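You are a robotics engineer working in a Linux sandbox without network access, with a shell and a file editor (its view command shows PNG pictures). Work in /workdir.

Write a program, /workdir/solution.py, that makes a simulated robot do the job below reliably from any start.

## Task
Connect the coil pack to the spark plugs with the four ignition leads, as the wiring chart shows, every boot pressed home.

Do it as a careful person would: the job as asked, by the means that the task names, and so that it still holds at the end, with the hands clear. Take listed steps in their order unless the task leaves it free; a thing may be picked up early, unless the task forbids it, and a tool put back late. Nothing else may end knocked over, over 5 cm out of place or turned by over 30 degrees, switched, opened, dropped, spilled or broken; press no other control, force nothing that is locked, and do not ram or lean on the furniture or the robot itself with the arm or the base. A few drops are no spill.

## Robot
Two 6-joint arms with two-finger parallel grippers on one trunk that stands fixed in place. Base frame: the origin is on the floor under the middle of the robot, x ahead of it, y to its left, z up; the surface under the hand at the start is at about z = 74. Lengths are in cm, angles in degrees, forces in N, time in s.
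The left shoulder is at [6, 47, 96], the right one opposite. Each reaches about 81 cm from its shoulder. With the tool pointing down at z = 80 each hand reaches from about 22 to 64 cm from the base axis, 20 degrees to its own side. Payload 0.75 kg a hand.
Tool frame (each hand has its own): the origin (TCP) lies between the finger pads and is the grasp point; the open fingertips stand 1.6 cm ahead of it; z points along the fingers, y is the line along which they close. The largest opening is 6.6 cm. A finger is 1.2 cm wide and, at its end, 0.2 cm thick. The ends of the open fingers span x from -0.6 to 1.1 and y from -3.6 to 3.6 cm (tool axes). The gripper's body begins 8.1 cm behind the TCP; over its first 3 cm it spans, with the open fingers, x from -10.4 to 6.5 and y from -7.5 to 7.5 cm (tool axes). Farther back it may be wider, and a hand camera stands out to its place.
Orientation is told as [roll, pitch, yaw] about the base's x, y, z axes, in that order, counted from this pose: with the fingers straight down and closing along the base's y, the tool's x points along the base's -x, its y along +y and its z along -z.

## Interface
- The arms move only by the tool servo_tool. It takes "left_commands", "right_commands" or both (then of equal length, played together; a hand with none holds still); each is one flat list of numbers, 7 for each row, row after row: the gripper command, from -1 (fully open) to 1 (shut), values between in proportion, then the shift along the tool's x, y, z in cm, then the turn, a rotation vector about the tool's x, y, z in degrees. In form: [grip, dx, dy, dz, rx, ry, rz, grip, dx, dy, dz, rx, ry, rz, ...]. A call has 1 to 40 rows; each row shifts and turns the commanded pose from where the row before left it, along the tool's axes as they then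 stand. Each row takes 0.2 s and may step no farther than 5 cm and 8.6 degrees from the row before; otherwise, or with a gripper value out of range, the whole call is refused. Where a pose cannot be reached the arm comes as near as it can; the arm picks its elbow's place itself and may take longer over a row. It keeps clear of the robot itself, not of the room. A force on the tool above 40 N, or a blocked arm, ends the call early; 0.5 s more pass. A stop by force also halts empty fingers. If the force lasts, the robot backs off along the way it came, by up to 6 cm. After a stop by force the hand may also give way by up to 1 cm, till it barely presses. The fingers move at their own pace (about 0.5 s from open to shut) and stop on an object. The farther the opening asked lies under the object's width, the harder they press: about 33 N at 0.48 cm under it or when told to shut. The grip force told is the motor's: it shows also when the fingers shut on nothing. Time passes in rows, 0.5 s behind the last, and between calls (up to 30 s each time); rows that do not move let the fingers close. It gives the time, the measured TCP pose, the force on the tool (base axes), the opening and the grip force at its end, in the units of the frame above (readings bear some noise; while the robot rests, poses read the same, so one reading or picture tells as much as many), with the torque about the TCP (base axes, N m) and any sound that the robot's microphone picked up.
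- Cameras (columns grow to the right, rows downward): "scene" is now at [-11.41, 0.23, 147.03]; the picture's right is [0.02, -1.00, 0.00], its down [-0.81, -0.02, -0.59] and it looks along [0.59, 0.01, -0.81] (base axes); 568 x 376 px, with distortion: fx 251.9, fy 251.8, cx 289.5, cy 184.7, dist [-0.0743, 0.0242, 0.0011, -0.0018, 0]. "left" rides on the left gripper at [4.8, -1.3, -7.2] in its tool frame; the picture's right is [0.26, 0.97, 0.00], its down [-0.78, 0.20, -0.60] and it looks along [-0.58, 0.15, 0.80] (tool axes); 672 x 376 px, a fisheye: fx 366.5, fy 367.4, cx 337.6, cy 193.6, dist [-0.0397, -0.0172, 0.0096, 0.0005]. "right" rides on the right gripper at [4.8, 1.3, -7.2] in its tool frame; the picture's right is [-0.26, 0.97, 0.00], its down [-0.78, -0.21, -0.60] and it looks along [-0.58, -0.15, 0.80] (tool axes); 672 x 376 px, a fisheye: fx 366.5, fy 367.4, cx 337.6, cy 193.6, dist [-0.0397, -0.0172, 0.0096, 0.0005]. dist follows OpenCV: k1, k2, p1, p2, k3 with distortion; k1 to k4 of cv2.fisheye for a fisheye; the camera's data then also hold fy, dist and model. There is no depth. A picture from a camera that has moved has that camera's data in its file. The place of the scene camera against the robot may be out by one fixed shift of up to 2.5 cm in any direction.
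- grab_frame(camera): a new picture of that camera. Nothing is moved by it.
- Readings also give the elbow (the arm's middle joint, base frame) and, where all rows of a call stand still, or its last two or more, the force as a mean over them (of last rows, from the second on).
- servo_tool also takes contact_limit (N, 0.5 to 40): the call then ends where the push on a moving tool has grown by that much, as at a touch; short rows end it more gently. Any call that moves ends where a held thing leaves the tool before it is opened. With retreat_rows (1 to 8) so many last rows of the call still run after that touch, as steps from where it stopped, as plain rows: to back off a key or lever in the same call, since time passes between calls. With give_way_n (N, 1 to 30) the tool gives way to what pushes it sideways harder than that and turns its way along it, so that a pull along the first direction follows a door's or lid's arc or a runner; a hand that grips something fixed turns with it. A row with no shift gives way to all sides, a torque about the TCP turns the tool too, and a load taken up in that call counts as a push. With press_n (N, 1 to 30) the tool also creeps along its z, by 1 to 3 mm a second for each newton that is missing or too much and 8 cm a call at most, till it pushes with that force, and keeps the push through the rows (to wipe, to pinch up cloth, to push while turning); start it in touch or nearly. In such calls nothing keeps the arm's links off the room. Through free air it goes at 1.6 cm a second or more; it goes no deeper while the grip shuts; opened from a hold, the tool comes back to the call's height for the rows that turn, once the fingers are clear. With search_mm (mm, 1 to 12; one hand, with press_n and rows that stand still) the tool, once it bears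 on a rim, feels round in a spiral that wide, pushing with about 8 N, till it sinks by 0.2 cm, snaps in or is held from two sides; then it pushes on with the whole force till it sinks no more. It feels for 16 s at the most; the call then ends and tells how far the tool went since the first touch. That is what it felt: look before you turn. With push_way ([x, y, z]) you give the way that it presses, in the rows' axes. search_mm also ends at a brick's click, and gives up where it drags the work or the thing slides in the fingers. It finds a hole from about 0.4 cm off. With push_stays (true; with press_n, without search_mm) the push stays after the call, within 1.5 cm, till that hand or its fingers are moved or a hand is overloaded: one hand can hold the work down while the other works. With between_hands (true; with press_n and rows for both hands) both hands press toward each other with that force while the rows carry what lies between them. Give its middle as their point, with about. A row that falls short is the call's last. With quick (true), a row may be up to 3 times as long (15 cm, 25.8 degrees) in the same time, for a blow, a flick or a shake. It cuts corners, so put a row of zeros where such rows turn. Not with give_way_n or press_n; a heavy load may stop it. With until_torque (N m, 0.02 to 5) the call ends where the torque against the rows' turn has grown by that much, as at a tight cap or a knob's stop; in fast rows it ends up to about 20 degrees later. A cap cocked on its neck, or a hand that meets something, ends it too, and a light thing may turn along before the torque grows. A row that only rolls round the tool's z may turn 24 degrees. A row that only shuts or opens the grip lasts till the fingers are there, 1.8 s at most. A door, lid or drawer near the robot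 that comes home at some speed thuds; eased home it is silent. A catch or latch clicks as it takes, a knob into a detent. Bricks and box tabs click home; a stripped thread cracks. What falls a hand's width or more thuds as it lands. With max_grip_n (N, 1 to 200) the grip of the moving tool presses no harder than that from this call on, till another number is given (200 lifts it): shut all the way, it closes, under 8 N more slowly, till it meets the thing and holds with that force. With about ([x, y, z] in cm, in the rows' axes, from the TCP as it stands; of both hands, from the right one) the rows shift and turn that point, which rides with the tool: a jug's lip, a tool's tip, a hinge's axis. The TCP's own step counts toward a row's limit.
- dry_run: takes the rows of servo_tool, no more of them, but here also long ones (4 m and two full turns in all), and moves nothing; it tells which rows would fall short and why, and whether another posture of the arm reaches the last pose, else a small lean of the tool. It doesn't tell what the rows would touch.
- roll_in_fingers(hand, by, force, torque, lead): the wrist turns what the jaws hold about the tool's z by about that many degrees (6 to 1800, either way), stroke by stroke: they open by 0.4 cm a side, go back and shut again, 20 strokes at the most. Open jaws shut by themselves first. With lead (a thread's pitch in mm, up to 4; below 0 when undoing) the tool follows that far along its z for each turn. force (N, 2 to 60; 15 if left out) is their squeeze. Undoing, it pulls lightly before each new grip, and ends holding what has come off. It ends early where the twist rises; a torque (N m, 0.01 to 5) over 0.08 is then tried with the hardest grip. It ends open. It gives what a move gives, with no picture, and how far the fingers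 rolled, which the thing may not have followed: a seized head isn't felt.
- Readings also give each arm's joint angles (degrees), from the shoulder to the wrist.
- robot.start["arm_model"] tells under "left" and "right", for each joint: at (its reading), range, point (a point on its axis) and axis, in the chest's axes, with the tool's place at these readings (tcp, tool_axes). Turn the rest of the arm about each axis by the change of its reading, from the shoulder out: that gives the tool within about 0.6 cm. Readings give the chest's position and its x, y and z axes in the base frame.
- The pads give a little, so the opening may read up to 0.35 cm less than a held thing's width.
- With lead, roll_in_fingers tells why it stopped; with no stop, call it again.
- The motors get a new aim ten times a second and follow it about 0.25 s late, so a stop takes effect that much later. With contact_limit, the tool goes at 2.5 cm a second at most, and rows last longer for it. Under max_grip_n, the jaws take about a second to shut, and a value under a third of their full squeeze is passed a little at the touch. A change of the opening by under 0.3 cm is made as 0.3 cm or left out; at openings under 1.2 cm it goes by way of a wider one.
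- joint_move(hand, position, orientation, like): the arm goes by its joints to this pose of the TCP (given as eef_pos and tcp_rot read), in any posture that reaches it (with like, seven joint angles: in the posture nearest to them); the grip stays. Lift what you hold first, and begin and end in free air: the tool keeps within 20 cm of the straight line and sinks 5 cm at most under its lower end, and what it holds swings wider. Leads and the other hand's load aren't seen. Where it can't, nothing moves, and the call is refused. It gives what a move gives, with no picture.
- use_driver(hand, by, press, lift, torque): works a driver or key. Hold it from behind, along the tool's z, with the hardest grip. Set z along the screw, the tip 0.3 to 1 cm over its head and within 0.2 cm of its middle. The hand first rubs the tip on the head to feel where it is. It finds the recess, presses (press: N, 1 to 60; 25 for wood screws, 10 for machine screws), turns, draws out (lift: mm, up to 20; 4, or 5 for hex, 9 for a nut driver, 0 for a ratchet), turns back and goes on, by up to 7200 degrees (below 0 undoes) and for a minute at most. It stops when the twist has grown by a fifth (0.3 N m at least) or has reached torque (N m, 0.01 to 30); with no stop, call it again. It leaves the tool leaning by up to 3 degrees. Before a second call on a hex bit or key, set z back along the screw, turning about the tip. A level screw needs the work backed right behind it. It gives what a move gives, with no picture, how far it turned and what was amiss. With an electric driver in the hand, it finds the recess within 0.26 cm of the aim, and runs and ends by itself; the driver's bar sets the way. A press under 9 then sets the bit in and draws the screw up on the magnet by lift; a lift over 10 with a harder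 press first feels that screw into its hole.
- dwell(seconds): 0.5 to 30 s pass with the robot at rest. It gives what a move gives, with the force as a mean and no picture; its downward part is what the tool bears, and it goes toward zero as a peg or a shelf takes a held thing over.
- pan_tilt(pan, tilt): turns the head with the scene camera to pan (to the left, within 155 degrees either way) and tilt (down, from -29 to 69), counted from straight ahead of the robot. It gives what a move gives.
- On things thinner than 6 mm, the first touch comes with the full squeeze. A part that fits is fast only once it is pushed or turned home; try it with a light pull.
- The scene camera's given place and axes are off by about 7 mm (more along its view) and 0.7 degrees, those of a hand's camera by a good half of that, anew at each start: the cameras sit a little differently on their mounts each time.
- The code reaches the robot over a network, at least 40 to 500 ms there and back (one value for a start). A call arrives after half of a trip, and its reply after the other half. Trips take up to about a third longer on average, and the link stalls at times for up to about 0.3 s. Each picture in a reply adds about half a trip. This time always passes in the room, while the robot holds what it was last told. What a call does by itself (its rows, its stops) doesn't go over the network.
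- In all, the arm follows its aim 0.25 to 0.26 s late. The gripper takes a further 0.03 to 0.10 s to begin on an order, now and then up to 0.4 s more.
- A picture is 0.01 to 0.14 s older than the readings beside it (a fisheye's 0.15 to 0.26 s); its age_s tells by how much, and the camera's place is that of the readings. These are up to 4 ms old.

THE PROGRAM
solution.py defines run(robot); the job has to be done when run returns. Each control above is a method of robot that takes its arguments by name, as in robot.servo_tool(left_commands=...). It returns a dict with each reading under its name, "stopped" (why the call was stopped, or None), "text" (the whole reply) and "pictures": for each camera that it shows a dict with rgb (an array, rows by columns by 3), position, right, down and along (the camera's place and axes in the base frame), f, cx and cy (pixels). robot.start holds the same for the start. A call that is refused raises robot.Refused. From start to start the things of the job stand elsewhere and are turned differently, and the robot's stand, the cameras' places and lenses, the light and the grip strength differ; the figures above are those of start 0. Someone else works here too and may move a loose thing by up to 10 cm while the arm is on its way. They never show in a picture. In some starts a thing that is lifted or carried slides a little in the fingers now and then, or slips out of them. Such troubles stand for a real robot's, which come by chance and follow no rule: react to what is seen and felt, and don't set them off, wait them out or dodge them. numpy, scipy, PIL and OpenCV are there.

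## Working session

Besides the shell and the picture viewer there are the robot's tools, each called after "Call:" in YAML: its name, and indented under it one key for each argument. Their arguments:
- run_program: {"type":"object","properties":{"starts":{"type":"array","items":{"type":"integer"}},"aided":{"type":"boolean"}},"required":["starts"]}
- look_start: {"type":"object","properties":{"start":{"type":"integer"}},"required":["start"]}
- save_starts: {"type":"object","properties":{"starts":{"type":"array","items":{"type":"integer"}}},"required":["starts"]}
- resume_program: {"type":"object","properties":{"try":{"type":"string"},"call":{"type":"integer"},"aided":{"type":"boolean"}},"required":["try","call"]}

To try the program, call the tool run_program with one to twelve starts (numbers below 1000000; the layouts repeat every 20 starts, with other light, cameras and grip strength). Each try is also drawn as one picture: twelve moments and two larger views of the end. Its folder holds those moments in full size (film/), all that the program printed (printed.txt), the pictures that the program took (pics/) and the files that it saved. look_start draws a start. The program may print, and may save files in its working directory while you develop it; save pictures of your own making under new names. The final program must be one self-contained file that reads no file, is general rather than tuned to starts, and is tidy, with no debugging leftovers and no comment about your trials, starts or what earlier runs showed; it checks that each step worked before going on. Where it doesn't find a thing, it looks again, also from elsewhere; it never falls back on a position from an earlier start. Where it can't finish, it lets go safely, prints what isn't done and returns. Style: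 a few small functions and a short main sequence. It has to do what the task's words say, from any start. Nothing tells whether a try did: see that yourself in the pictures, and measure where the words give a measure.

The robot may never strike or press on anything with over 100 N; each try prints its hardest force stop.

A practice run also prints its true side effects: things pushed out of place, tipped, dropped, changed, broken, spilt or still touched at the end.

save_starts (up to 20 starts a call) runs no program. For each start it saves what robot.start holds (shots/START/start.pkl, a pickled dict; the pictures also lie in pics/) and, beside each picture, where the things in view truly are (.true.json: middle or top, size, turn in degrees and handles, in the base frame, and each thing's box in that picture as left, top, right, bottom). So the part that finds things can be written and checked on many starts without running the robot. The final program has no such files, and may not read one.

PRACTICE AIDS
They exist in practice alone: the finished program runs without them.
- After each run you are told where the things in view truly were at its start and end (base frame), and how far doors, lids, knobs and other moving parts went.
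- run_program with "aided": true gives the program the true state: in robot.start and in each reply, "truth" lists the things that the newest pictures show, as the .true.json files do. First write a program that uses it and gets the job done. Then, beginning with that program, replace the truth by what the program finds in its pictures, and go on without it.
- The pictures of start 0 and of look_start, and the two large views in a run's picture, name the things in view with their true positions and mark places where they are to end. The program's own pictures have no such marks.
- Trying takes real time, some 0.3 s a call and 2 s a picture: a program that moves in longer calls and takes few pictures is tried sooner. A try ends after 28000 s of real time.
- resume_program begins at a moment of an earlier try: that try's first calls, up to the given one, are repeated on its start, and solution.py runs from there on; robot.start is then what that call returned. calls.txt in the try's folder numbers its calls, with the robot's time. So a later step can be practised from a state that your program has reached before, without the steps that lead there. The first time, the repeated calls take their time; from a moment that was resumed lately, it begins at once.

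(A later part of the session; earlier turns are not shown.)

```bash
cd /workdir; cat src/40_room.py; cat dev/hooks.py; cat dev/full.py
```

```text
# ---------------------------------------------------------------- moving about and looking

ROBOT_BOXES = np.array([[[-40, -65, 0], [18.5, 65, 83]], [[-2, 39, 0], [14, 55, 100]], [[-2, -55, 0], [14, -39, 100]]])


class Cell:
    """The robot and what it knows of the room."""

    def __init__(self, robot):
        self.robot = robot
        self.arms = [Arm(robot, "left"), Arm(robot, "right")]
        self.random = np.random.default_rng(0)
        self.engine = self.chart = self.chart_home = self.wiring = None
        self.sightings = []
        self.fitted = {}  # the leads on the engine, by well
        self.loose = {arm: [] for arm in self.arms}  # the leads that lie about
        self.home = set()  # the wells and towers whose boots are pressed home
        self.mishaps = []  # the tool poses that were tried in vain
        self.mind()

    def other(self, arm):
        return self.arms[arm is self.arms[0]]

    def hole(self, name):
        return apply(self.engine, {**WELLS, **TOWERS}[name])

    def plugged(self, boot):
        """Whether this is one of the boots that have been plugged in."""
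        seats = [self.hole(name) + (boot.kind.grip - boot.kind.depth) * UP for name in self.home | set(self.fitted)]
        return any(norm(boot.middle - seat) < 1.6 * boot.kind.radius for seat in seats)

    def mind(self, **exceptions):
        """Makes the known leads the obstacles."""
        leads = itertools.chain(self.fitted.values(), *self.loose.values())
        self.obstacles = cKDTree(np.vstack([np.zeros(3)] + [lead.points(**exceptions) for lead in leads]))

    def from_things(self, points):
        """Each point's distance from the engine and the chart; from anywhere these may be, till they are found."""
        if self.engine is None:
            return points[..., 2] - TABLE - 10
        local = apply(inv(self.engine), points)
        if self.chart is None:
            chart = np.maximum(0.85 * (8.5 - local[..., 0]) + 0.4 * local[..., 2], np.abs(local[..., 1]) - 36)
            chart = np.maximum(chart, local[..., 2] - 28)
        else:
            chart = box_distance(apply(inv(self.chart), points), CHART_BOX) - 0.7
        return np.minimum(box_distance(local, ENGINE_BOXES), chart)

    def from_room(self, points):
        return np.minimum.reduce([self.from_things(points), box_distance(points, ROBOT_BOXES), points[..., 2] - TABLE])

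    def from_leads(self, points, reach=4):
        return np.minimum(self.obstacles.query(points, distance_upper_bound=reach)[0], reach) - CABLE_RADIUS

    def from_arm(self, arm, points):
        elbow, wrist, T = arm.chain(arm.q)
        hand = box_distance(apply(inv(T), points), hand_boxes(arm.read("width")))
        share = np.clip(dot(points - elbow, wrist - elbow) / dot(wrist - elbow, wrist - elbow), 0, 1)
        return np.minimum(hand, norm(points - elbow - share * (wrist - elbow), axis=-1) - 4.5)

    def clearances(self, arm, q, opening, load=None):
        """How far the fingers (with their load) and the rest of the hand stay from solid things, and all from leads."""
        elbow, wrist, T = arm.chain(q)
        carried = apply(T, np.zeros((0, 3)) if load is None else load)
        forearm = np.linspace(elbow, wrist, 7, axis=-2) - 4 * UP
        parts = np.hstack([apply(T, finger_points(opening)), carried]), np.hstack([apply(T, HAND_POINTS), forearm])
        solid = [np.minimum(self.from_room(p), self.from_arm(self.other(arm), p) - 2).min(-1) for p in parts]
        near = self.obstacles.data[cKDTree(apply(T, [0, 0, -8])).query(self.obstacles.data)[0] < 15]
        hand = box_distance(apply(inv(T), near), hand_boxes(opening)).min(-1, initial=4) - CABLE_RADIUS
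        return np.stack([*solid, np.minimum(hand, self.from_leads(np.hstack([carried, forearm])).min(-1))], -1)

    def route(self, arm, goal, load=None, strain=None):
        """A way to the goal in joint space, bent to keep clear of things; None if there is none."""
        start, wanted = arm.q, np.array([2.5, 3.0, 2.0])
        least = np.minimum(self.clearances(arm, np.array([start, goal]), arm.opening, load).min(0), wanted)

        def way(bends, steps):
            t = np.linspace(0, 1, steps + 1)[:, None]
            bend = (bends[..., None, :6] * (1 - t) + bends[..., None, 6:] * t) * np.abs(np.sin(np.pi * t)) ** 0.8
            return start + (goal - start) * t + bend

        def judge(q):
            clear = self.clearances(arm, q.reshape(-1, 6), arm.opening, load).reshape(*q.shape[:-1], 3)
            T = arm.tool(q)
            faults = short(clear, wanted) ** 2 @ [2, 2, 1] + 20 * short(clear[..., 2], 0.3)
            faults += 0.3 * short(arm.ease(q), 3) ** 2 + (strain(T) if strain else 0)
            lengths = norm(np.diff(T[..., :3, 3], axis=-2), axis=-1) + 0.1 * norm(np.diff(q, axis=-2), axis=-1)
            return ((0.3 + faults[..., 1:] + faults[..., :-1]) * lengths).sum(-1), clear.min(-2), arm.ease(q).min(-1)

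        best, spread = np.zeros(12), np.tile([7, 6, 9, 12, 12, 12], 2)
        _, clear, ease = judge(way(best, 24))
        if (clear < least - 0.1).any() or ease < 0 or strain:
            bends = np.tile(grid(np.arange(-36, 37, 12), np.arange(-30, 21, 10), np.arange(-30, 46, 15), [0], [0], [0]), 2)
            for steps in (14, 17, 20, 23, 26, 30):
                elite = bends[np.argsort(judge(way(bends, steps))[0])[:8]]
                best, spread = elite[0], 0.6 * spread + 0.25 * elite.std(0)
                bends = best + spread * np.vstack([np.zeros(12), self.random.normal(size=(50, 12))])
            _, clear, ease = judge(way(best, 30))
        if (clear[:2] < np.minimum(least[:2], 1.2) - 0.4).any() or ease < min(-4, arm.ease(start) - 1):
            return None
        fine = way(best, 200)
        effort = np.maximum(norm(np.diff(arm.tool(fine)[:, :3, 3], axis=0), axis=-1) / 3.5,
                            np.abs(np.diff(fine, axis=0)).max(-1) / 7).cumsum() * (1 if load is None else 1.5)
        shares = (1 - np.cos(np.linspace(0, np.pi, int(1.25 * effort[-1]) + 3)[1:])) / 2
        return fine[1:][np.searchsorted(effort / effort[-1], shares)]

    def travel(self, arm, goal, **options):
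        path = self.route(arm, goal, **options)
        if path is None:
            raise Trouble(f"the {arm.side} arm finds no way to {arm.tool(goal)[:3, 3].round()}")
        arm.follow(path)

    def resting(self, arm):
        return arm.solve(pose(spin(2, -20 * arm.sign) @ TOOL_DOWN, [29, 40 * arm.sign, 104]))

    def rest(self, arm):
        if np.abs(arm.q - self.resting(arm)).max() > 6:
            self.travel(arm, self.resting(arm))
        arm.opening = WIDEST

    def snapshot(self, arm):
        """A picture from a hand at rest, placed by the arm's joints."""
        arm.send([arm.aim])
        view = View(self.robot.grab_frame(camera=arm.side)["pictures"][arm.side])
        view.q_read = arm.solve(view.T @ inv(arm.mount))
        view.T = arm.camera(view.q_read)
        view.block(arm.T, finger_boxes(arm.read("width") + 0.2 * (arm.opening == 0), 20))
        return view

    def look(self, arm, anchor=True):
        """A picture from a hand that knows what is hidden in it; placed by the engine's marks where these show."""
        view, other = self.snapshot(arm), self.other(arm)
        view.block(other.T, np.vstack([HAND_BOXES, finger_boxes(other.read("width"), 12)]))
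        view.block(self.engine, ENGINE_BOXES)
        if self.chart is not None:
            view.block(self.chart, CHART_BOX)
        if anchor:
            register(view, self.engine, rough=False)
        return view

    def aimed(self, arm, target, azimuth, elevation, roll, distance):
        """The joint angles that point the hand's camera at a target."""
        R = spin(2, azimuth) @ spin(1, elevation)
        eye = target - R[..., 0] * np.expand_dims(distance, -1)
        R = R @ spin(0, roll) @ FLANGE @ spin(2, 90 + 15 * arm.sign) @ spin(0, -8)
        return arm.solve(pose(R, eye) @ inv(arm.mount @ nudge(arm.errors[12:])))

    def safe_to_look(self, arm, q):
        q = q[arm.ease(q) > 3]
        return q[(self.clearances(arm, q, WIDEST) > [4.5, 4.5, 3]).all(-1)] if len(q) else q

    def go_to_first(self, arm, postures):
        """Moves the open hand to the first of the postures that it finds a way to."""
        arm.opening = WIDEST
        path = next((p for p in (self.route(arm, q) for q in postures[:4]) if p is not None), None)
        if path is not None:
            arm.follow(path)
        return path is not None

    def viewpoints(self, arm, targets, distance, lowest):
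        """Postures to look from, and what each would tell about the places of the targets."""
        n, draw = 1500, self.random.uniform
        aims = targets.mean(0) + (self.random.choice(targets, n) - targets.mean(0)) * draw(0, 0.6, (n, 1))
        q = self.aimed(arm, aims + draw(-0.12, 0.12, (n, 3)) * distance, draw(-150, 60, n) * arm.sign,
                       draw(lowest, 88, n), draw(-50, 50, n), distance * draw(1, 1.35, n))
        q = self.safe_to_look(arm, q)[:220]
        T = arm.tool(q)
        pixels, _, seen = arm.field.sight(apply(inv(T), targets))
        seen &= (np.abs(pixels / arm.field.size - 0.5) < 0.46).all(-1)
        eyes = apply(T, arm.mount[:3, 3])[:, None]
        rays = (targets[:, None] + unit(eyes - targets)[:, :, None] * np.arange(1.6, 18, 1.1)[:, None])[seen]
        clear = np.minimum(self.from_things(rays), self.from_arm(self.other(arm), rays)).min(-1) > 0
        weights = seen * 1.0
        weights[seen] = clear * np.where(self.from_leads(rays, 1.2).min(-1) > 0.45, 1, 0.1)
        return q, knowledge(eyes, targets, weights)

    def watch(self, arms, targets, count, distance, lowest, earlier=()):
        """Takes that many more pictures, each from where it tells most about the places of the targets."""
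        views = list(earlier)
        for _ in range(count):
            known = 0.05 * np.eye(3) + sum(knowledge(view.eye, targets, view.sight(targets)[2]) for view in views)
            choices = []
            for arm in arms:
                q, news = self.viewpoints(arm, targets, distance, lowest)
                gain = np.linalg.slogdet(known + news)[1].mean(-1) - 0.002 * np.abs(q - arm.q).max(-1)
                choices.append((gain.max(initial=-99), arm, q[np.argsort(-gain)]))
            for _, arm, q in sorted(choices, key=lambda choice: -choice[0]):
                if self.go_to_first(arm, q):
                    views.append(self.look(arm))
                    break
        return views

    def calibrate(self, arm):
        """Takes a picture of the engine, and fits the engine's pose and both arms' errors to all such pictures."""
        view = self.snapshot(arm)
        covariance = register(view, self.engine, rough=True)
        if covariance is None:
            return
        weight = np.linalg.cholesky(inv(covariance + np.diag([0.1] * 3 + [0.05] * 3) ** 2)).T
        self.sightings.append((arm, view.q_read, inv(self.engine) @ view.T, weight))

        def unpack(x):
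            return pose(spin(2, x[0]), [x[1], x[2], TABLE]), dict(zip(self.arms, x[3:].reshape(2, -1)))

        def misfit(x):
            E, errors = unpack(x)
            seen = [W @ gap(E @ local, a.camera(q, errors[a])) for a, q, local, W in self.sightings]
            return np.r_[np.ravel(seen), x[3:] / np.tile(ERROR_DOUBT, 2)]

        x = np.r_[turn_of(self.engine[:3, :3])[2], self.engine[:2, 3], self.arms[0].errors, self.arms[1].errors]
        self.engine, errors = unpack(least_squares(misfit, x, loss="soft_l1", f_scale=2, max_nfev=8, x_scale="jac").x)
        for a in self.arms:
            a.errors = errors[a]


def knowledge(eye, targets, weights):
    """What a look from the eye tells about each target's place: much across the line of sight, nothing along it."""
    ray = unit(targets - eye)[..., None]
    return (np.eye(3) - ray * transposed(ray)) * (weights * (30 / norm(targets - eye, axis=-1)) ** 2)[..., None, None]


def find_engine(cell):
    """Clears the head's view and finds the engine roughly."""
    for arm in cell.arms:
        arm.relax()
        arm.line(arm.tool(cell.resting(arm)), step=3)
    for tilt in (52, 45, 60):
        cell.robot.pan_tilt(pan=0, tilt=tilt)
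        cell.engine = spot_engine(View(cell.robot.grab_frame(camera="scene")["pictures"]["scene"]))
        if cell.engine is not None:
            return
    raise Trouble("the engine is not in sight")


def calibrate_arms(cell):
    """Lets each hand look at the engine from many sides, which tells how far its readings are off."""
    changes = grid((0, -12, 12, -25, 25), (0, -10, 10, -20), (0, -25, 25), (0, 4, 8))
    changes = changes[np.argsort(norm(changes / [12, 10, 25, 4], axis=-1))]
    for arm in cell.arms:
        for wish in ((25, 55, 0), (55, 35, 0), (60, 65, 70), (90, 60, 30), (-10, 40, 0), (0, 70, -60), (30, 28, -30)):
            angles = (np.r_[wish, 28] + changes) * [-arm.sign, 1, -arm.sign, 1]
            if cell.go_to_first(arm, cell.safe_to_look(arm, cell.aimed(arm, apply(cell.engine, [-7, 0, 5]), *angles.T))):
                cell.calibrate(arm)
        cell.rest(arm)
        if sum(sighting[0] is arm for sighting in cell.sightings) < 4:
            raise Trouble(f"the {arm.side} hand's camera does not find the engine")


def find_chart(cell):
    """Finds the chart, and reads from it which tower belongs to each well."""
    place, views = np.r_[apply(cell.engine, [12, 0, 0])[:2], 0], []
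    angles = grid(np.arange(-40, 41, 10), (25, 33, 41), (-25, 0, 25), (34, 38, 42))
    angles = angles[np.argsort(norm((angles - [0, 30, 0, 38]) / [15, 10, 15, 6], axis=-1))]
    for arm, aside in zip(itertools.cycle(cell.arms), (0, 0, -7, 7, 9, -9, -18, 18)):
        target = apply(chart_pose(place), [0, aside - 2, 17])
        if cell.go_to_first(arm, cell.safe_to_look(arm, cell.aimed(arm, target, *angles.T))):
            views.append(cell.look(arm))
            cell.rest(arm)
            place, count = locate_chart(views, place)
            if len(views) > 1 and count >= (6 if cell.wiring else 7):
                cell.wiring = cell.wiring or read_chart(views, chart_pose(place))
                if cell.wiring:
                    cell.chart = chart_pose(place)
                    cell.chart_home = cell.chart if cell.chart_home is None else cell.chart_home
                    return
    raise Trouble("the wiring chart cannot be read")
def bs(b): return 'None' if b is None else f"{b.kind.name.split()[1]} {b.tip.round(1)} {b.way} s{b.score:.2f}"
def ls(l): return f"[{bs(l.black)} -> {bs(l.grey)} n{len(l.cable)} top{l.cable[:,2].max():.0f}]"
def hd(arm,T): z=T[:3,2];return f"head {np.degrees(np.arctan2(z[1],z[0])):.0f} pitch {-np.degrees(np.arcsin(z[2])):.0f} q{arm.solve(T).round()}"
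def tr(kind,near):
    B=[b for b in truth_boots(G['robot'].truth) if b[0] in kind.name]
    if not B:return ''
    k,c,d=min(B,key=lambda b:norm(b[1]-near));return f"true {c+d*(3.5 if kind is BLACK else 2)-near} {d}"
g=globals()
def mark(cell): STATES[cell.robot.n]=state(cell);dump(cell)
class Cap(Exception): pass
def cap(cell):
    if cell.robot.time>CAP: raise Cap()
CAP=2400
def before(name,f):
    h=g[name]
    def w(*a,**k): f(*a,**k);return h(*a,**k)
    g[name]=w
def print(*a,**k):
    import builtins
    builtins.print(*a,**k)
    if 'file' not in k: note('PRINT',*a)
before('advance',lambda cell,well,stuck:(note('STEP',well,stuck,sorted(cell.home)),mark(cell),cap(cell)))
wrap(g,'find_chart',lambda r,cell:note('wiring',cell.wiring,len(VIEWS),'engine',cell.engine[:2,3],'chart',cell.chart[:2,3],turn_of(cell.chart[:3,:3])[2].round()))
wrap(g,'survey',lambda r,cell,arm,*a:([note(' survey',len(VIEWS),ls(l),pinned(l,r)) for l in r],keep('survey',leads=r,upto=len(VIEWS))))
wrap(g,'plan_grasp',lambda r,cell,arm,boot,*a:note(' plan',arm.side,boot.kind.name.split()[1],'%.1f'%r.cost,'' if r.T is None else hd(arm,r.T)+f" {r.held.way} {r.held.middle[2]:.1f}"))
wrap(g,'look_again',lambda r,cell,arm,boot:(note(' again',len(VIEWS),r),keep('again',boots=[boot],upto=len(VIEWS))))
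wrap(g,'take',lambda r,cell,grasp:note(' took',grasp.arm.T[:3,3]-grasp.T[:3,3],'w',grasp.arm.read('width'),grasp.arm.read('grasp_force')))
wrap(g,'carry',lambda r,cell,arm,held,hole,*a,**k:note(' carried',hd(arm,arm.T),apply(arm.T,held.tip)-hole,'w',arm.read('width')))
wrap(g,'measure',lambda r,cell,arm,held,hole:(note(' measured',len(VIEWS),r.tip-held.tip,r.way-held.way,'%.2f'%r.score,'at',apply(arm.T,r.tip)-hole,arm.T[:3,:3]@r.way,tr(held.kind,hole)),keep('measure',boots=[r.moved(arm.T)],hole=hole,upto=len(VIEWS))))
wrap(g,'enter',lambda r,arm,held,hole:note(' entered',r,apply(arm.T,held.tip)-hole,arm.T[:3,:3]@held.way,arm.read('contact_force'),tr(held.kind,hole)))
wrap(g,'press_home',lambda r,arm,held,hole:note(' pressed',held.kind.name.split()[1],G['F'][-2],apply(arm.T,held.tip)-hole,arm.T[:3,:3]@held.way,arm.read('contact_force'),tr(held.kind,hole)))
wrap(g,'in_hole',lambda r,views,kind,hole:note(' in_hole',kind.name.split()[1],len(VIEWS),f"{r.tip-hole} {r.way} {r.score:.2f}"))
wrap(g,'inspect',lambda r,cell,*a:([note(' inspected',w,len(VIEWS),ls(l)) for w,l in cell.fitted.items() if cell.wiring[w] not in cell.home],keep('inspect',leads=list(cell.fitted.values()),upto=len(VIEWS))))
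before('move_lead',lambda *a:note(' MOVE_LEAD'))
before('move_end',lambda *a:note(' MOVE_END'))
wrap(g,'hoist',lambda r,cell,arm,held:note(' hoisted',arm.T[:3,3],arm.T[:3,:3]@held.way,hd(arm,arm.T)))
wrap(Arm,'press',lambda r,arm,force,*a,**k:G.__setitem__('F',G.get('F',[])[-7:]+[force]))
def _routed(r,cell,arm,goal,load=None,strain=None):
    if r is None: note('  route none',arm.side);return
    c=cell.clearances(arm,r,arm.opening,load).min(0);T=arm.tool(r)
    if load is not None or c[2]<0.8: note('  route',arm.side,len(r),'clear',c,'ease %.0f'%arm.ease(r).min(),'strain %.1f'%(strain(T).max() if strain else 0),'top %.0f'%T[:,2,3].max(),'roll',T[:,2,1].min().round(1),T[:,2,1].max().round(1))
wrap(Cell,'route',_routed)
_init=Cell.__init__
def _cell(self,robot): _init(self,robot);G['cell']=self
Cell.__init__=_cell

before('untwist',lambda *a:note(' UNTWIST'))
wrap(g,'caught',lambda r,*a:r and note(' CAUGHT'))
def chart_true(): return [(t['centre'],t['yaw'],t['tilt']) for t in G['robot'].truth or [] if 'chart' in t['name']]
SHEET=[]
def _bore(r,arm,T,seconds=0):
    cell=G['cell'];v=View(cell.robot.grab_frame(camera=arm.side)["pictures"][arm.side]);SHEET.append(255*(v.rgb[::-1,::-1][100:330,150:520]/255)**.7)
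    note(' bear',arm.T[:3,3]-T[:3,3],arm.read('contact_force'),arm.read('width'),chart_true())
    ims=SHEET+[SHEET[0]*0]*(-len(SHEET)%4);cv2.imwrite('sheet.png',np.vstack([np.hstack(ims[i:i+4]) for i in range(0,len(ims),4)])[...,::-1].astype(np.uint8))
wrap(g,'bear',_bore)
_run=run
def run(robot):
    try: _run(Spy(robot));note('END',sorted(G['cell'].home))
    except Cap: note('CAP',sorted(G['cell'].home))
    except Exception: note('CRASH',traceback.format_exc()[-1200:])
    dump(G['cell'])
```

```bash
cd /workdir; cat src/10_geometry.py; sed -n 1,199p src/20_engine.py | grep -n -i -A3 'chart' | head -150; cat dev/part.py; ls runs | tail -40 | tr '\n' ' '
```

```text
"""Connects the coil pack to the spark plugs as the wiring chart shows.

Lengths are in cm, angles in degrees, forces in N. Poses are 4 x 4 matrices in the base frame.
"""
import itertools
from contextlib import suppress
from dataclasses import dataclass, field
from functools import cached_property, lru_cache, partial

import cv2
import numpy as np
from numpy.linalg import inv, norm
from scipy.optimize import least_squares, linear_sum_assignment
from scipy.spatial import cKDTree
from scipy.spatial.transform import Rotation

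TABLE = 74.0
UP = np.array([0.0, 0.0, 1.0])
TOOL_DOWN = np.diag([-1.0, 1.0, -1.0])


class Trouble(Exception):
    """A step did not work out."""


# ---------------------------------------------------------------- geometry

def unit(v):
    return np.asarray(v, float) / (norm(v, axis=-1, keepdims=True) + 1e-12)


def dot(a, b):
    return (a * b).sum(-1, keepdims=True)


def transposed(R):
    return np.swapaxes(R, -1, -2)


def spin(axis, angle):
    """The rotation about the x, y or z axis (0, 1, 2). Like most helpers here, it also takes whole arrays."""
    c, s = np.cos(np.radians(angle)), np.sin(np.radians(angle))
    i, j = (axis + 1) % 3, (axis + 2) % 3
    R = np.zeros(np.shape(angle) + (3, 3))
    R[..., axis, axis], R[..., i, i], R[..., j, j], R[..., j, i], R[..., i, j] = 1, c, c, s, -s
    return R


def turn(vector):
    return cv2.Rodrigues(np.radians(np.asarray(vector, float)))[0]


def turn_of(R):
    return Rotation.from_matrix(R).as_rotvec(degrees=True)


def pose(R, p):
    T = np.zeros(np.broadcast_shapes(np.shape(R)[:-2], np.shape(p)[:-1]) + (4, 4))
    T[..., :3, :3], T[..., :3, 3], T[..., 3, 3] = R, p, 1
    return T


def nudge(d):
    """The pose made of a rotation vector and a shift."""
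    return pose(turn(d[:3]), d[3:6])


def gap(A, B):
    """The rotation vector and shift that lead from pose A to pose B, in A's axes."""
    D = inv(A) @ B
    return np.r_[turn_of(D[:3, :3]), D[:3, 3]]


def shifted(T, by):
    return pose(T[..., :3, :3], T[..., :3, 3] + by)


def apply(T, points):
    shift = T[..., :3, 3] if T.ndim == 2 or np.ndim(points) == 1 else T[..., None, :3, 3]
    return np.asarray(points, float) @ transposed(T[..., :3, :3]) + shift


def between(A, B, step):
    """Evenly spaced poses on the straight way from A to B, without A."""
    d = gap(A, B)
    n = int(max(1, np.ceil(norm(d[3:]) / step), np.ceil(norm(d[:3]) / 6)))
    return np.array([A @ nudge(d * k / n) for k in range(1, n + 1)])


def grid(*axes):
    return np.stack(np.meshgrid(*axes, indexing="ij"), -1).reshape(-1, len(axes)).astype(float)


def box_distance(points, boxes):
    """Each point's distance from the nearest box, negative inside."""
    distance, xyz = np.inf, np.moveaxis(points, -1, 0).astype(np.float32, order="C")
    for low, high in np.float32(boxes):
        outside = np.array([np.maximum(a - x, x - b) for a, x, b in zip(low, xyz, high)])
        distance = np.minimum(distance, norm(np.maximum(outside, 0), axis=0) + np.minimum(outside.max(0), 0))
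    return distance


def short(have, want):
    """How far a measure falls short of what is wanted."""
    return np.maximum(np.subtract(want, have), 0)


def best_apart(points, scores, spacing, count):
    """The indices of the best points that keep the spacing from each other."""
    scores, chosen = np.array(scores, float), []
    while len(chosen) < count and np.isfinite(scores).any():
        chosen.append(scores.argmax())
        scores[norm(points - points[chosen[-1]], axis=-1) < spacing] = -np.inf
    return chosen


# ---------------------------------------------------------------- cameras

class View:
    """A picture together with the lens and the pose of the camera that took it."""

    def __init__(self, picture):
        self.rgb = picture["rgb"].astype(np.float32)
        self.size = np.array(self.rgb.shape[1::-1])
        self.fisheye = picture["model"] == "fisheye"
        self.k = picture["dist"]
        self.focal = np.array([picture["f"], picture["fy"]])
        self.centre = np.array([picture["cx"], picture["cy"]])
        u, _, v = np.linalg.svd(np.column_stack([picture[a] for a in ("right", "down", "along")]))
        self.T = pose(u @ v, picture["position"])
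        self.depth = np.full(self.size[::-1] // 4, 999, np.float32)  # how far each ray runs clear of known things

    @property
    def eye(self):
        return self.T[:3, 3]

    def distort(self, xy):
        k, r2 = self.k, (xy ** 2).sum(-1, keepdims=True)
        if self.fisheye:
            return xy * (1 + r2 * (k[0] + r2 * (k[1] + r2 * (k[2] + r2 * k[3]))))
        p = np.array([k[3], k[2]])
        return xy * (1 + r2 * (k[0] + r2 * (k[1] + r2 * k[4])) + 2 * (xy @ p)[..., None]) + r2 * p

    def pixels(self, points, T=None):
        T = self.T if T is None else T
        P = (np.asarray(points, float) - T[:3, 3]) @ T[:3, :3]
        xy, z = P[..., :2], P[..., 2:]
        xy = unit(xy) * np.arctan2(norm(xy, axis=-1, keepdims=True), z) if self.fisheye else xy / np.maximum(z, 1)
        return self.distort(xy) * self.focal + self.centre

    def rays(self, pixels):
        seen = (np.asarray(pixels, float) - self.centre) / self.focal
        xy = seen.copy()
        for _ in range(6):
            xy += seen - self.distort(xy)
        r = norm(xy, axis=-1, keepdims=True)
        v = [unit(xy) * np.sin(r), np.cos(r)] if self.fisheye else [xy, np.ones_like(r)]
        return unit(np.concatenate(v, -1)) @ self.T[:3, :3].T

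    def on_plane(self, pixels, point, normal=UP):
        v = self.rays(pixels)
        return self.eye + v * (((point - self.eye) @ normal) / (v @ normal))[..., None]

    def block(self, T, boxes):
        """Notes that these boxes, given in the frame T, hide what lies behind them."""
        pixels = grid(*map(range, self.depth.shape))[:, ::-1] * 4 + 1.5
        eye, rays = apply(inv(T), self.eye), self.rays(pixels) @ T[:3, :3]
        for box in boxes[[box_distance(eye, [box]) > 0.5 for box in boxes]]:
            ends = (box[:, None] - eye) / (rays + 1e-9)
            near, far = ends.min(0).max(-1), ends.max(0).min(-1)
            self.depth = np.minimum(self.depth, np.where((near < far) & (near > 0), near, 999).reshape(self.depth.shape))

    def sight(self, points):
        """The points' pixels, their size in cm a pixel, and whether they are in plain view."""
        pixels, distance = self.pixels(points), norm(points - self.eye, axis=-1)
        x, y = np.moveaxis(np.clip(pixels // 4, 0, self.size // 4 - 1).astype(int), -1, 0)
        inside = ((pixels > 1) & (pixels < self.size - 2)).all(-1)
        return pixels, distance / self.focal[0], inside & (distance < self.depth[y, x] + 0.6)


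def sample(image, pixels):
    """The image's values at fractional pixels."""
    px = np.asarray(pixels, np.float32)
    flat = np.resize(px.reshape(-1, 2), (px.size // 2048 + 1, 1024, 2))
    values = cv2.remap(image, flat, None, cv2.INTER_LINEAR, borderMode=cv2.BORDER_REPLICATE)
    return values.reshape(-1, *image.shape[2:])[:px.size // 2].reshape(px.shape[:-1] + image.shape[2:])


def peak(scores):
    """The best place in a map of scores, as an offset from its middle, and the score there."""
    y, x = np.unravel_index(scores.argmax(), scores.shape)
    if not (0 < x < scores.shape[1] - 1 and 0 < y < scores.shape[0] - 1):
        return np.zeros(2), 0.0
    w = scores[y - 1:y + 2, x - 1:x + 2].astype(float)
    mixed = (w[2, 2] + w[0, 0] - w[0, 2] - w[2, 0]) / 4
    H = [[w[1, 2] + w[1, 0] - 2 * w[1, 1] - 1e-9, mixed], [mixed, w[2, 1] + w[0, 1] - 2 * w[1, 1] - 1e-9]]
    fine = -np.linalg.solve(H, [(w[1, 2] - w[1, 0]) / 2, (w[2, 1] - w[0, 1]) / 2])
    return np.array([x, y]) + np.clip(fine, -1, 1) - (np.array(scores.shape[::-1]) - 1) / 2, w[1, 1]
147:# ---------------------------------------------------------------- the wiring chart
148:# Chart frame: at the middle of the board's lower edge, x into the board, y to the left, z up along it.
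149-
150:CHART_HALF, CHART_LEAN = 21, 28
151:CHART_BOX = np.array([[[0, -CHART_HALF, 0], [8, CHART_HALF, 30]]])
152:CHART_DOTS = np.array([[0, 9.25 - 8.3 * i, 20.0] for i in range(4)] + [[0, 5.3 - 5.85 * i, 6.3] for i in range(4)])
153-
154-
155:def chart_pose(place):
156-    x, y, yaw = np.moveaxis(place, -1, 0)
157:    return pose(spin(2, yaw) @ spin(1, CHART_LEAN), np.stack([x, y, TABLE + 0 * x], -1))
158-
159-
160-def white_dots(view, C):
161:    """The rays (eye, direction) to the white discs that carry the labels of a chart near the pose C."""
162-    pale = cv2.GaussianBlur(view.rgb.min(-1), (0, 0), 0.8)
163-    contours, _ = cv2.findContours((pale > 0.68 * np.percentile(pale, 95)).astype(np.uint8), cv2.RETR_LIST,
164-                                   cv2.CHAIN_APPROX_NONE)
--
174:def locate_chart(views, place):
175:    """The chart's place (x, y, yaw) that best explains the discs in the views, and how many of the eight show."""
176:    rays = np.vstack([white_dots(view, chart_pose(place)) for view in views])
177-    if len(rays) < 4:
178-        return place, 0
179-
--
181:        dots = apply(chart_pose(x), CHART_DOTS)[..., None, :, :]
182-        return norm(np.cross(dots - rays[:, :1], rays[:, 1:]), axis=-1)
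183-
184-    tries = np.r_[place[:2], 0] + grid(np.arange(-5, 9), np.arange(-20, 21), np.arange(-16, 17, 4))
--
190:def read_chart(views, C):
191-    """The tower for each well, by the blue lines between the discs; None if unclear."""
192-    stub, inked = [0, 0, 3.8], np.zeros((4, 4))
193-    for i, j in itertools.product(range(4), repeat=2):
194:        line = np.linspace(CHART_DOTS[i] - stub, CHART_DOTS[4 + j] + stub, 40)
195-        band = apply(C, line[:, None] + grid([0], *[(-0.25, 0, 0.25)] * 2))
196-        r, _, b = np.moveaxis([sample(view.rgb, view.pixels(band)) for view in views], -1, 0)
197-        inked[i, j] = ((b - r) / (b + r + 20) > 0.12).any((0, 2)).mean()

def run(robot):
    robot=Spy(robot)
    try:
        if RUN: cell=restore(robot,RUN,CALL)
        else:
            cell=Cell(robot)
            for step in (find_engine, calibrate_arms, find_chart): step(cell)
        for k in range(STEPS):
            if WELL[-1] in cell.home: break
            attempt(cell,advance,WELL[0],False)
            if len(WELL)>1: attempt(cell,inspect)
        note('END',sorted(cell.home))
    except Cap: note('CAP')
    except Exception: note('CRASH',traceback.format_exc()[-1200:])
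    dump(G['cell'])
035_start19 035_start4 035_start6 035_start9 036_start13 037_start13 038_start13 039_start13 040_start13 041_start13 042_start6 043_start6 044_start6 045_start6 046_start13 047_start13 048_start13 049_start4 050_start20 050_start26 050_start27 050_start31 050_start32 050_start33 051_start4 052_start4 053_start4 054_start4 055_start4 056_start4 057_start4 058_start25 058_start34 058_start35 058_start37 058_start38 058_start51 059_start38 060_start38 061_start38 
```

```bash
cd /workdir; cat src/25_leads.py; ls runs/057* runs/051*
```

```text
# ---------------------------------------------------------------- finding the leads

CABLE_RADIUS = 0.35
CABLE_LENGTH = 36


@dataclass(eq=False)
class Kind:
    """The shape of a boot. Places along it count from its tip."""
    name: str
    sections: tuple  # from, to, radius: the part that goes in, the part to hold, the neck
    colours: tuple  # place, radius, colour
    tilts: tuple  # how far the fingers may lean toward its tip, the best first
    cost: float  # what speaks against taking a lead by it

    def __post_init__(self):
        (_, self.depth, thin), (_, _, self.radius), (_, self.length, neck) = self.sections
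        self.grip = self.sections[1][1] - 0.65
        sides = [(t, r, a, 0) for t0, t1, r in self.sections for t in np.linspace(t0 + 0.1, t1 - 0.1, 6) for a in (-90, 90)]
        rims = [(0.05, 0.72 * thin, a, 1) for a in (-45, -25, -8, 8, 25, 45)]
        rims += [(self.depth, self.radius, a, 1) for a in (-65, -52, -40, 40, 52, 65)]
        self.outline = np.array(sides + rims + [(self.length, neck, a, 2) for a in (-40, -15, 15, 40)]).T


BLACK = Kind("long black boot", ((0.2, 4.75, 0.71), (4.75, 6.8, 1.29), (7.25, 8.2, 0.46)),
             ((0.7, 0.7, "dark"), (2.2, 0.7, "dark"), (3.7, 0.7, "dark"), (5.4, 0.95, "dark"), (6.2, 0.95, "dark"),
              (8.6, 0.35, "blue"), (9.4, 0.35, "blue")), (35, 39, 28, 22), 0)
GREY = Kind("short grey boot", ((0.15, 1.35, 0.31), (1.35, 3.7, 0.85), (4.1, 5.2, 0.5)),
            ((0.4, 0.25, "brass"), (0.8, 0.25, "brass"), (2.2, 0.7, "plain"), (3.2, 0.7, "plain"), (4.5, 0.45, "plain"),
             (5.6, 0.35, "blue"), (6.4, 0.35, "blue")), (37, 43, 50, 30, 22), 3)
PIECE = Kind("piece of cable", ((0, 0.5, CABLE_RADIUS), (0.5, 1.85, CABLE_RADIUS), (1.85, 2.4, CABLE_RADIUS)),
             ((0.3, 0.35, "blue"), (1.2, 0.35, "blue"), (2.1, 0.35, "blue")), (15,), 8)


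@dataclass(eq=False)
class Boot:
    kind: Kind
    tip: np.ndarray
    way: np.ndarray  # from the cable toward the tip
    score: float = 0.0
    squash: np.ndarray = field(default_factory=lambda: np.eye(3))  # how a grip flattens it

    def at(self, place):
        return self.tip - np.multiply.outer(place, self.way)

    @property
    def middle(self):
        return self.at(self.kind.grip)

    @property
    def across(self):
        return np.linalg.svd(self.way[None])[2][1:]

    def moved(self, T):
        return Boot(self.kind, apply(T, self.tip), T[:3, :3] @ self.way, self.score)

    def points(self):
        """Points a cable's radius under the surface."""
        ring = spin(2, np.arange(0, 360, 60))[:, 0, :2] @ self.across
        return np.vstack([self.at(t) + ring * (r - CABLE_RADIUS)
                          for t0, t1, r in self.kind.sections for t in np.linspace(t0 + 0.3, t1 - 0.3, int(t1 - t0) + 1)])


@dataclass(eq=False)
class Lead:
    black: Boot
    cable: np.ndarray  # from the black boot on
    grey: Boot = None

    @cached_property
    def pieces(self):
        """Places to pinch the cable, toward the black boot and toward the grey one."""
        def near(cable):
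            ways = unit(cable[:-2] - cable[2:])
            return [Boot(PIECE, cable[i + 1] + PIECE.grip * ways[i], ways[i]) for i in (1, 4, 7)]
        return near(self.cable), near(self.cable[::-1])

    def moved(self, T):
        return Lead(self.black.moved(T), apply(T, self.cable), self.grey and self.grey.moved(T))

    def points(self, aimed_at=None, carried=None):
        """Points all over the lead, without what the hand is after and without what a carried part drags along."""
        boots, cable = [boot for boot in (self.black, self.grey) if boot], self.cable
        near_black, near_grey = self.pieces
        if carried in [self.black, *near_black]:
            return np.zeros((0, 3))
        if carried in boots + near_grey:
            boots, cable = boots[:1], cable[:6]
        if aimed_at in boots + near_black + near_grey:
            boots = [boot for boot in boots if boot is not aimed_at]
            cable = cable[norm(cable - aimed_at.at(aimed_at.kind.length), axis=-1) > (3.5 if aimed_at.kind is PIECE else 2.5)]
        return np.vstack([cable] + [boot.points() for boot in boots])

    def course(self):
        """The middle line from tip to tip, five points a cm."""
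        line = np.vstack([self.black.at(np.arange(8.0)), self.cable] + ([self.grey.at(np.arange(4.0, -1, -1))] if self.grey else []))
        return np.linspace(line[:-1], line[1:], 5, endpoint=False, axis=1).reshape(-1, 3)


@lru_cache(maxsize=40)
def colour_map(view, colour):
    """How many pixels deep each pixel lies in a patch of the colour; negative outside."""
    r, g, b = cv2.GaussianBlur(view.rgb, (0, 0), 0.7).transpose(2, 0, 1)
    warmth = (r - b) / (r + b + 20)
    mask = {"blue": warmth < -0.2, "brass": warmth > 0.33, "plain": (np.abs(warmth + 0.04) < 0.12) & (g > 55),
            "dark": (np.abs(warmth) < 0.2) & (g < 95)}[colour]
    inside, outside = (cv2.distanceTransform(m.astype(np.uint8), cv2.DIST_L2, 5) for m in (mask, ~mask))
    return cv2.GaussianBlur(np.minimum(inside, 99) - np.minimum(outside, 99), (0, 0), 0.7)


@lru_cache(maxsize=20)
def edge_map(view, blur):
    """Thin edges, smeared by blur pixels, as vectors at twice the angle of their normals."""
    image = cv2.GaussianBlur(16 * np.sqrt(view.rgb), (0, 0), 1.0)
    gradient = cv2.Sobel(image, -1, 1, 0) + 1j * cv2.Sobel(image, -1, 0, 1)
    doubled = (gradient ** 2).mean(-1)
    slope = np.sqrt(doubled) * 16
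    thin = cv2.Canny(slope.real.astype(np.int16), slope.imag.astype(np.int16), 80, 120, L2gradient=True) > 0
    edges = thin * doubled / (np.abs(doubled) + 20 ** 2)
    return cv2.GaussianBlur(np.dstack([edges.real, edges.imag]).astype(np.float32), (0, 0), blur) * 2.5 * blur


def evidence(views, points, radius, colour):
    """How well the views agree that a rod of this colour runs through the points: from -2 to 1."""
    total = 0
    for view in views:
        pixels, scale, seen = view.sight(points)
        value = np.clip(sample(colour_map(view, colour), pixels) * scale / radius, -2, 1)
        if colour == "blue":
            value = np.maximum(value, np.where(sample(colour_map(view, "dark"), pixels) > 0, -0.7, -2))
        total = total + np.stack([value * seen, seen])
    return total[0] / np.maximum(total[1] + 0.5, 2.5)


def colour_score(views, kind, tips, ways):
    return np.mean([evidence(views, tips - t * ways, r, colour) for t, r, colour in kind.colours], 0)


def edge_score(view, kind, tips, ways, blur, squash=np.eye(3)):
    """The share of the boot's outline that lies on edges of the picture, smeared by blur cm."""
    t, r, angle, role = kind.outline[..., None]
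    tips, ways = tips[:, None], ways[:, None]
    axis = tips - t * ways
    to_eye = view.eye - axis
    near = (to_eye - ways * dot(to_eye, ways)) @ inv(squash)
    angle = np.where(role == 0, np.sign(angle) * np.arccos(r / np.maximum(norm(near, axis=-1, keepdims=True), 2)),
                     np.radians(angle))
    near = unit(near) * np.where((role == 1) & (dot(to_eye, ways) > 0), -1, 1)
    side = np.cross(ways, near)
    points = axis + r * (near * np.cos(angle) + side * np.sin(angle)) @ squash
    along = np.where(role == 0, ways, (side * np.cos(angle) - near * np.sin(angle)) @ squash)
    pixels, scale, seen = view.sight(points)
    u, v = np.moveaxis(unit(view.pixels(points + 0.05 * along) - pixels), -1, 0)
    edges = sample(edge_map(view, max(1, round(blur / np.median(scale)))), pixels)
    return (np.minimum(edges[..., 0] * (v * v - u * u) - edges[..., 1] * 2 * u * v, 1) * seen).mean(-1)


def fit_boot(views, boot, cm=0.3, degrees=8, prior=None):
    """The pose near the given one that best fits the pictures, found by narrowing random search."""
    kind, random = boot.kind, np.random.default_rng(0)
    mean, spread = np.zeros(5), np.diag([cm] * 3 + [np.radians(degrees)] * 2) ** 2
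    for blur in np.repeat([0.25, 0.12, 0.06], 5):
        x = random.multivariate_normal(mean, spread, 200)
        ways = unit(boot.way + x[:, 3:] @ boot.across)
        tips = boot.middle + x[:, :3] + kind.grip * ways
        scores = 0.4 * colour_score(views, kind, tips, ways) + (prior(tips, ways) if prior else 0)
        scores += np.sort([edge_score(view, kind, tips, ways, blur, boot.squash) for view in views], 0)[-4:].mean(0)
        elite = x[np.argsort(scores)[-30:]]
        mean, spread = elite.mean(0), 0.3 * spread + 0.7 * (elite - mean).T @ (elite - mean) / 30
    return Boot(kind, tips[scores.argmax()], ways[scores.argmax()], scores.max())


def spot_cables(view):
    """Points on the table where a scene picture shows long thin blue things."""
    r, _, b = view.rgb.transpose(2, 0, 1)
    cold = (b - r) / (b + r + 20)
    thin = cv2.morphologyEx(cold, cv2.MORPH_TOPHAT, np.ones((7, 7)))
    points = view.on_plane(np.argwhere((cold > 0.03) & (thin > 0.17))[:, ::-1], UP * (TABLE + 0.5))
    points = points[(np.abs(points - [44, 0, TABLE]) < [26, 64, 1]).all(-1)]
    points = points[best_apart(points, points[:, 0], 2, 200)]
    return points[(norm(points[:, None] - points, axis=-1) < 9).sum(-1) > 5]


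def blue_cloud(views, low, high):
    """Points on cables within a box."""
    points = grid(*map(np.arange, low, high, [0.75] * 3))
    points = points[evidence(views, points, CABLE_RADIUS, "blue") > -0.3]
    points = (points[:, None] + grid(*[(-0.25, 0, 0.25)] * 3)).reshape(-1, 3)
    scores = evidence(views, points, CABLE_RADIUS, "blue")
    return points[scores > 0.25][best_apart(points[scores > 0.25], scores[scores > 0.25], 0.55, 600)]


def directions(count):
    """Unit vectors spread evenly over the sphere."""
    z, angle = np.linspace(-1, 1, count), np.arange(count) * np.pi * (3 - 5 ** 0.5)
    return np.column_stack([np.sqrt(1 - z * z) * np.cos(angle), np.sqrt(1 - z * z) * np.sin(angle), z])


def find_boots(views, kind, cloud, least=0.45):
    """The boots of this kind in which cables of the cloud end."""
    ways = np.tile(directions(400), (len(cloud), 1))
    tips = np.repeat(cloud, 400, 0) + (kind.length + 0.4) * ways
    scores = np.zeros(len(tips))
    for t, r, colour in kind.colours[::-1]:
        scores += evidence(views, tips - t * ways, r, colour)
        keep = np.argsort(scores)[-max(len(scores) // 2, 500):]
        tips, ways, scores = tips[keep], ways[keep], scores[keep]
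    scores = scores / len(kind.colours) + np.mean([edge_score(view, kind, tips, ways, 0.25) for view in views], 0)
    seeds = [i for i in best_apart(tips - kind.grip * ways, scores, 1.5, 6) if scores[i] > 0.2]
    boots = [fit_boot(views, Boot(kind, tips[i], ways[i])) for i in seeds]
    order = best_apart(np.array([b.middle for b in boots]), [b.score for b in boots], 1.6 * kind.radius, 6)
    return [boots[i] for i in order if boots[i].score > least]


def trace(views, black, greys, others=()):
    """The lead that begins in a black boot and is none of the others: its cable, a point a cm, and its grey boot."""
    taken = cKDTree(np.vstack([np.zeros(3)] + [other.course() for other in others]))
    bends = np.vstack([[0, 0, 0], 0.15 * directions(14), 0.33 * directions(30), 0.55 * directions(40)])
    paths, ways, scores = black.at(black.kind.length)[None, None], -black.way[None], np.zeros(1)
    endings = []
    for length in range(1, CABLE_LENGTH + 3):
        onward = unit(ways[:, None] + bends)
        points = paths[:, -1:] + onward
        gain = evidence(views, points, CABLE_RADIUS, "blue") - 3 * (1 - dot(onward, ways[:, None])[..., 0])
        gain -= 3 * short(points[..., 2], TABLE) + 2 * (taken.query(points, distance_upper_bound=1)[0] < 0.55)
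        if length > 5:
            gain -= (norm(points[:, :, None] - paths[:, None, :-4], axis=-1) < 0.6).any(-1)
        scores = (scores[:, None] + gain).ravel()
        points, onward = points.reshape(-1, 3), onward.reshape(-1, 3)
        keep = np.argsort(scores)[-2500:]
        keep = keep[best_apart(np.c_[points, onward][keep], scores[keep], 0.35, 80)]
        paths = np.concatenate([paths[keep // len(bends)], points[keep, None]], 1)
        ways, scores = onward[keep], scores[keep]
        for grey in greys if length >= CABLE_LENGTH - 2 else ():
            miss = norm(paths[:, -1] - grey.at(grey.kind.length), axis=-1) + norm(ways - grey.way, axis=-1)
            endings += [(scores[i] - 3 * miss[i], paths[i], grey) for i in np.flatnonzero(miss < 1.5)]
        if length == CABLE_LENGTH:
            endings.append((scores[0] - 12, paths[0], None))
    return Lead(black, *max(endings, key=lambda e: e[0])[1:])
runs/051_start4:
calls.txt
film
film.png
log.pkl
notes.txt
pics
printed.txt
sheet.png
solution.py

runs/057_start4:
pics
```

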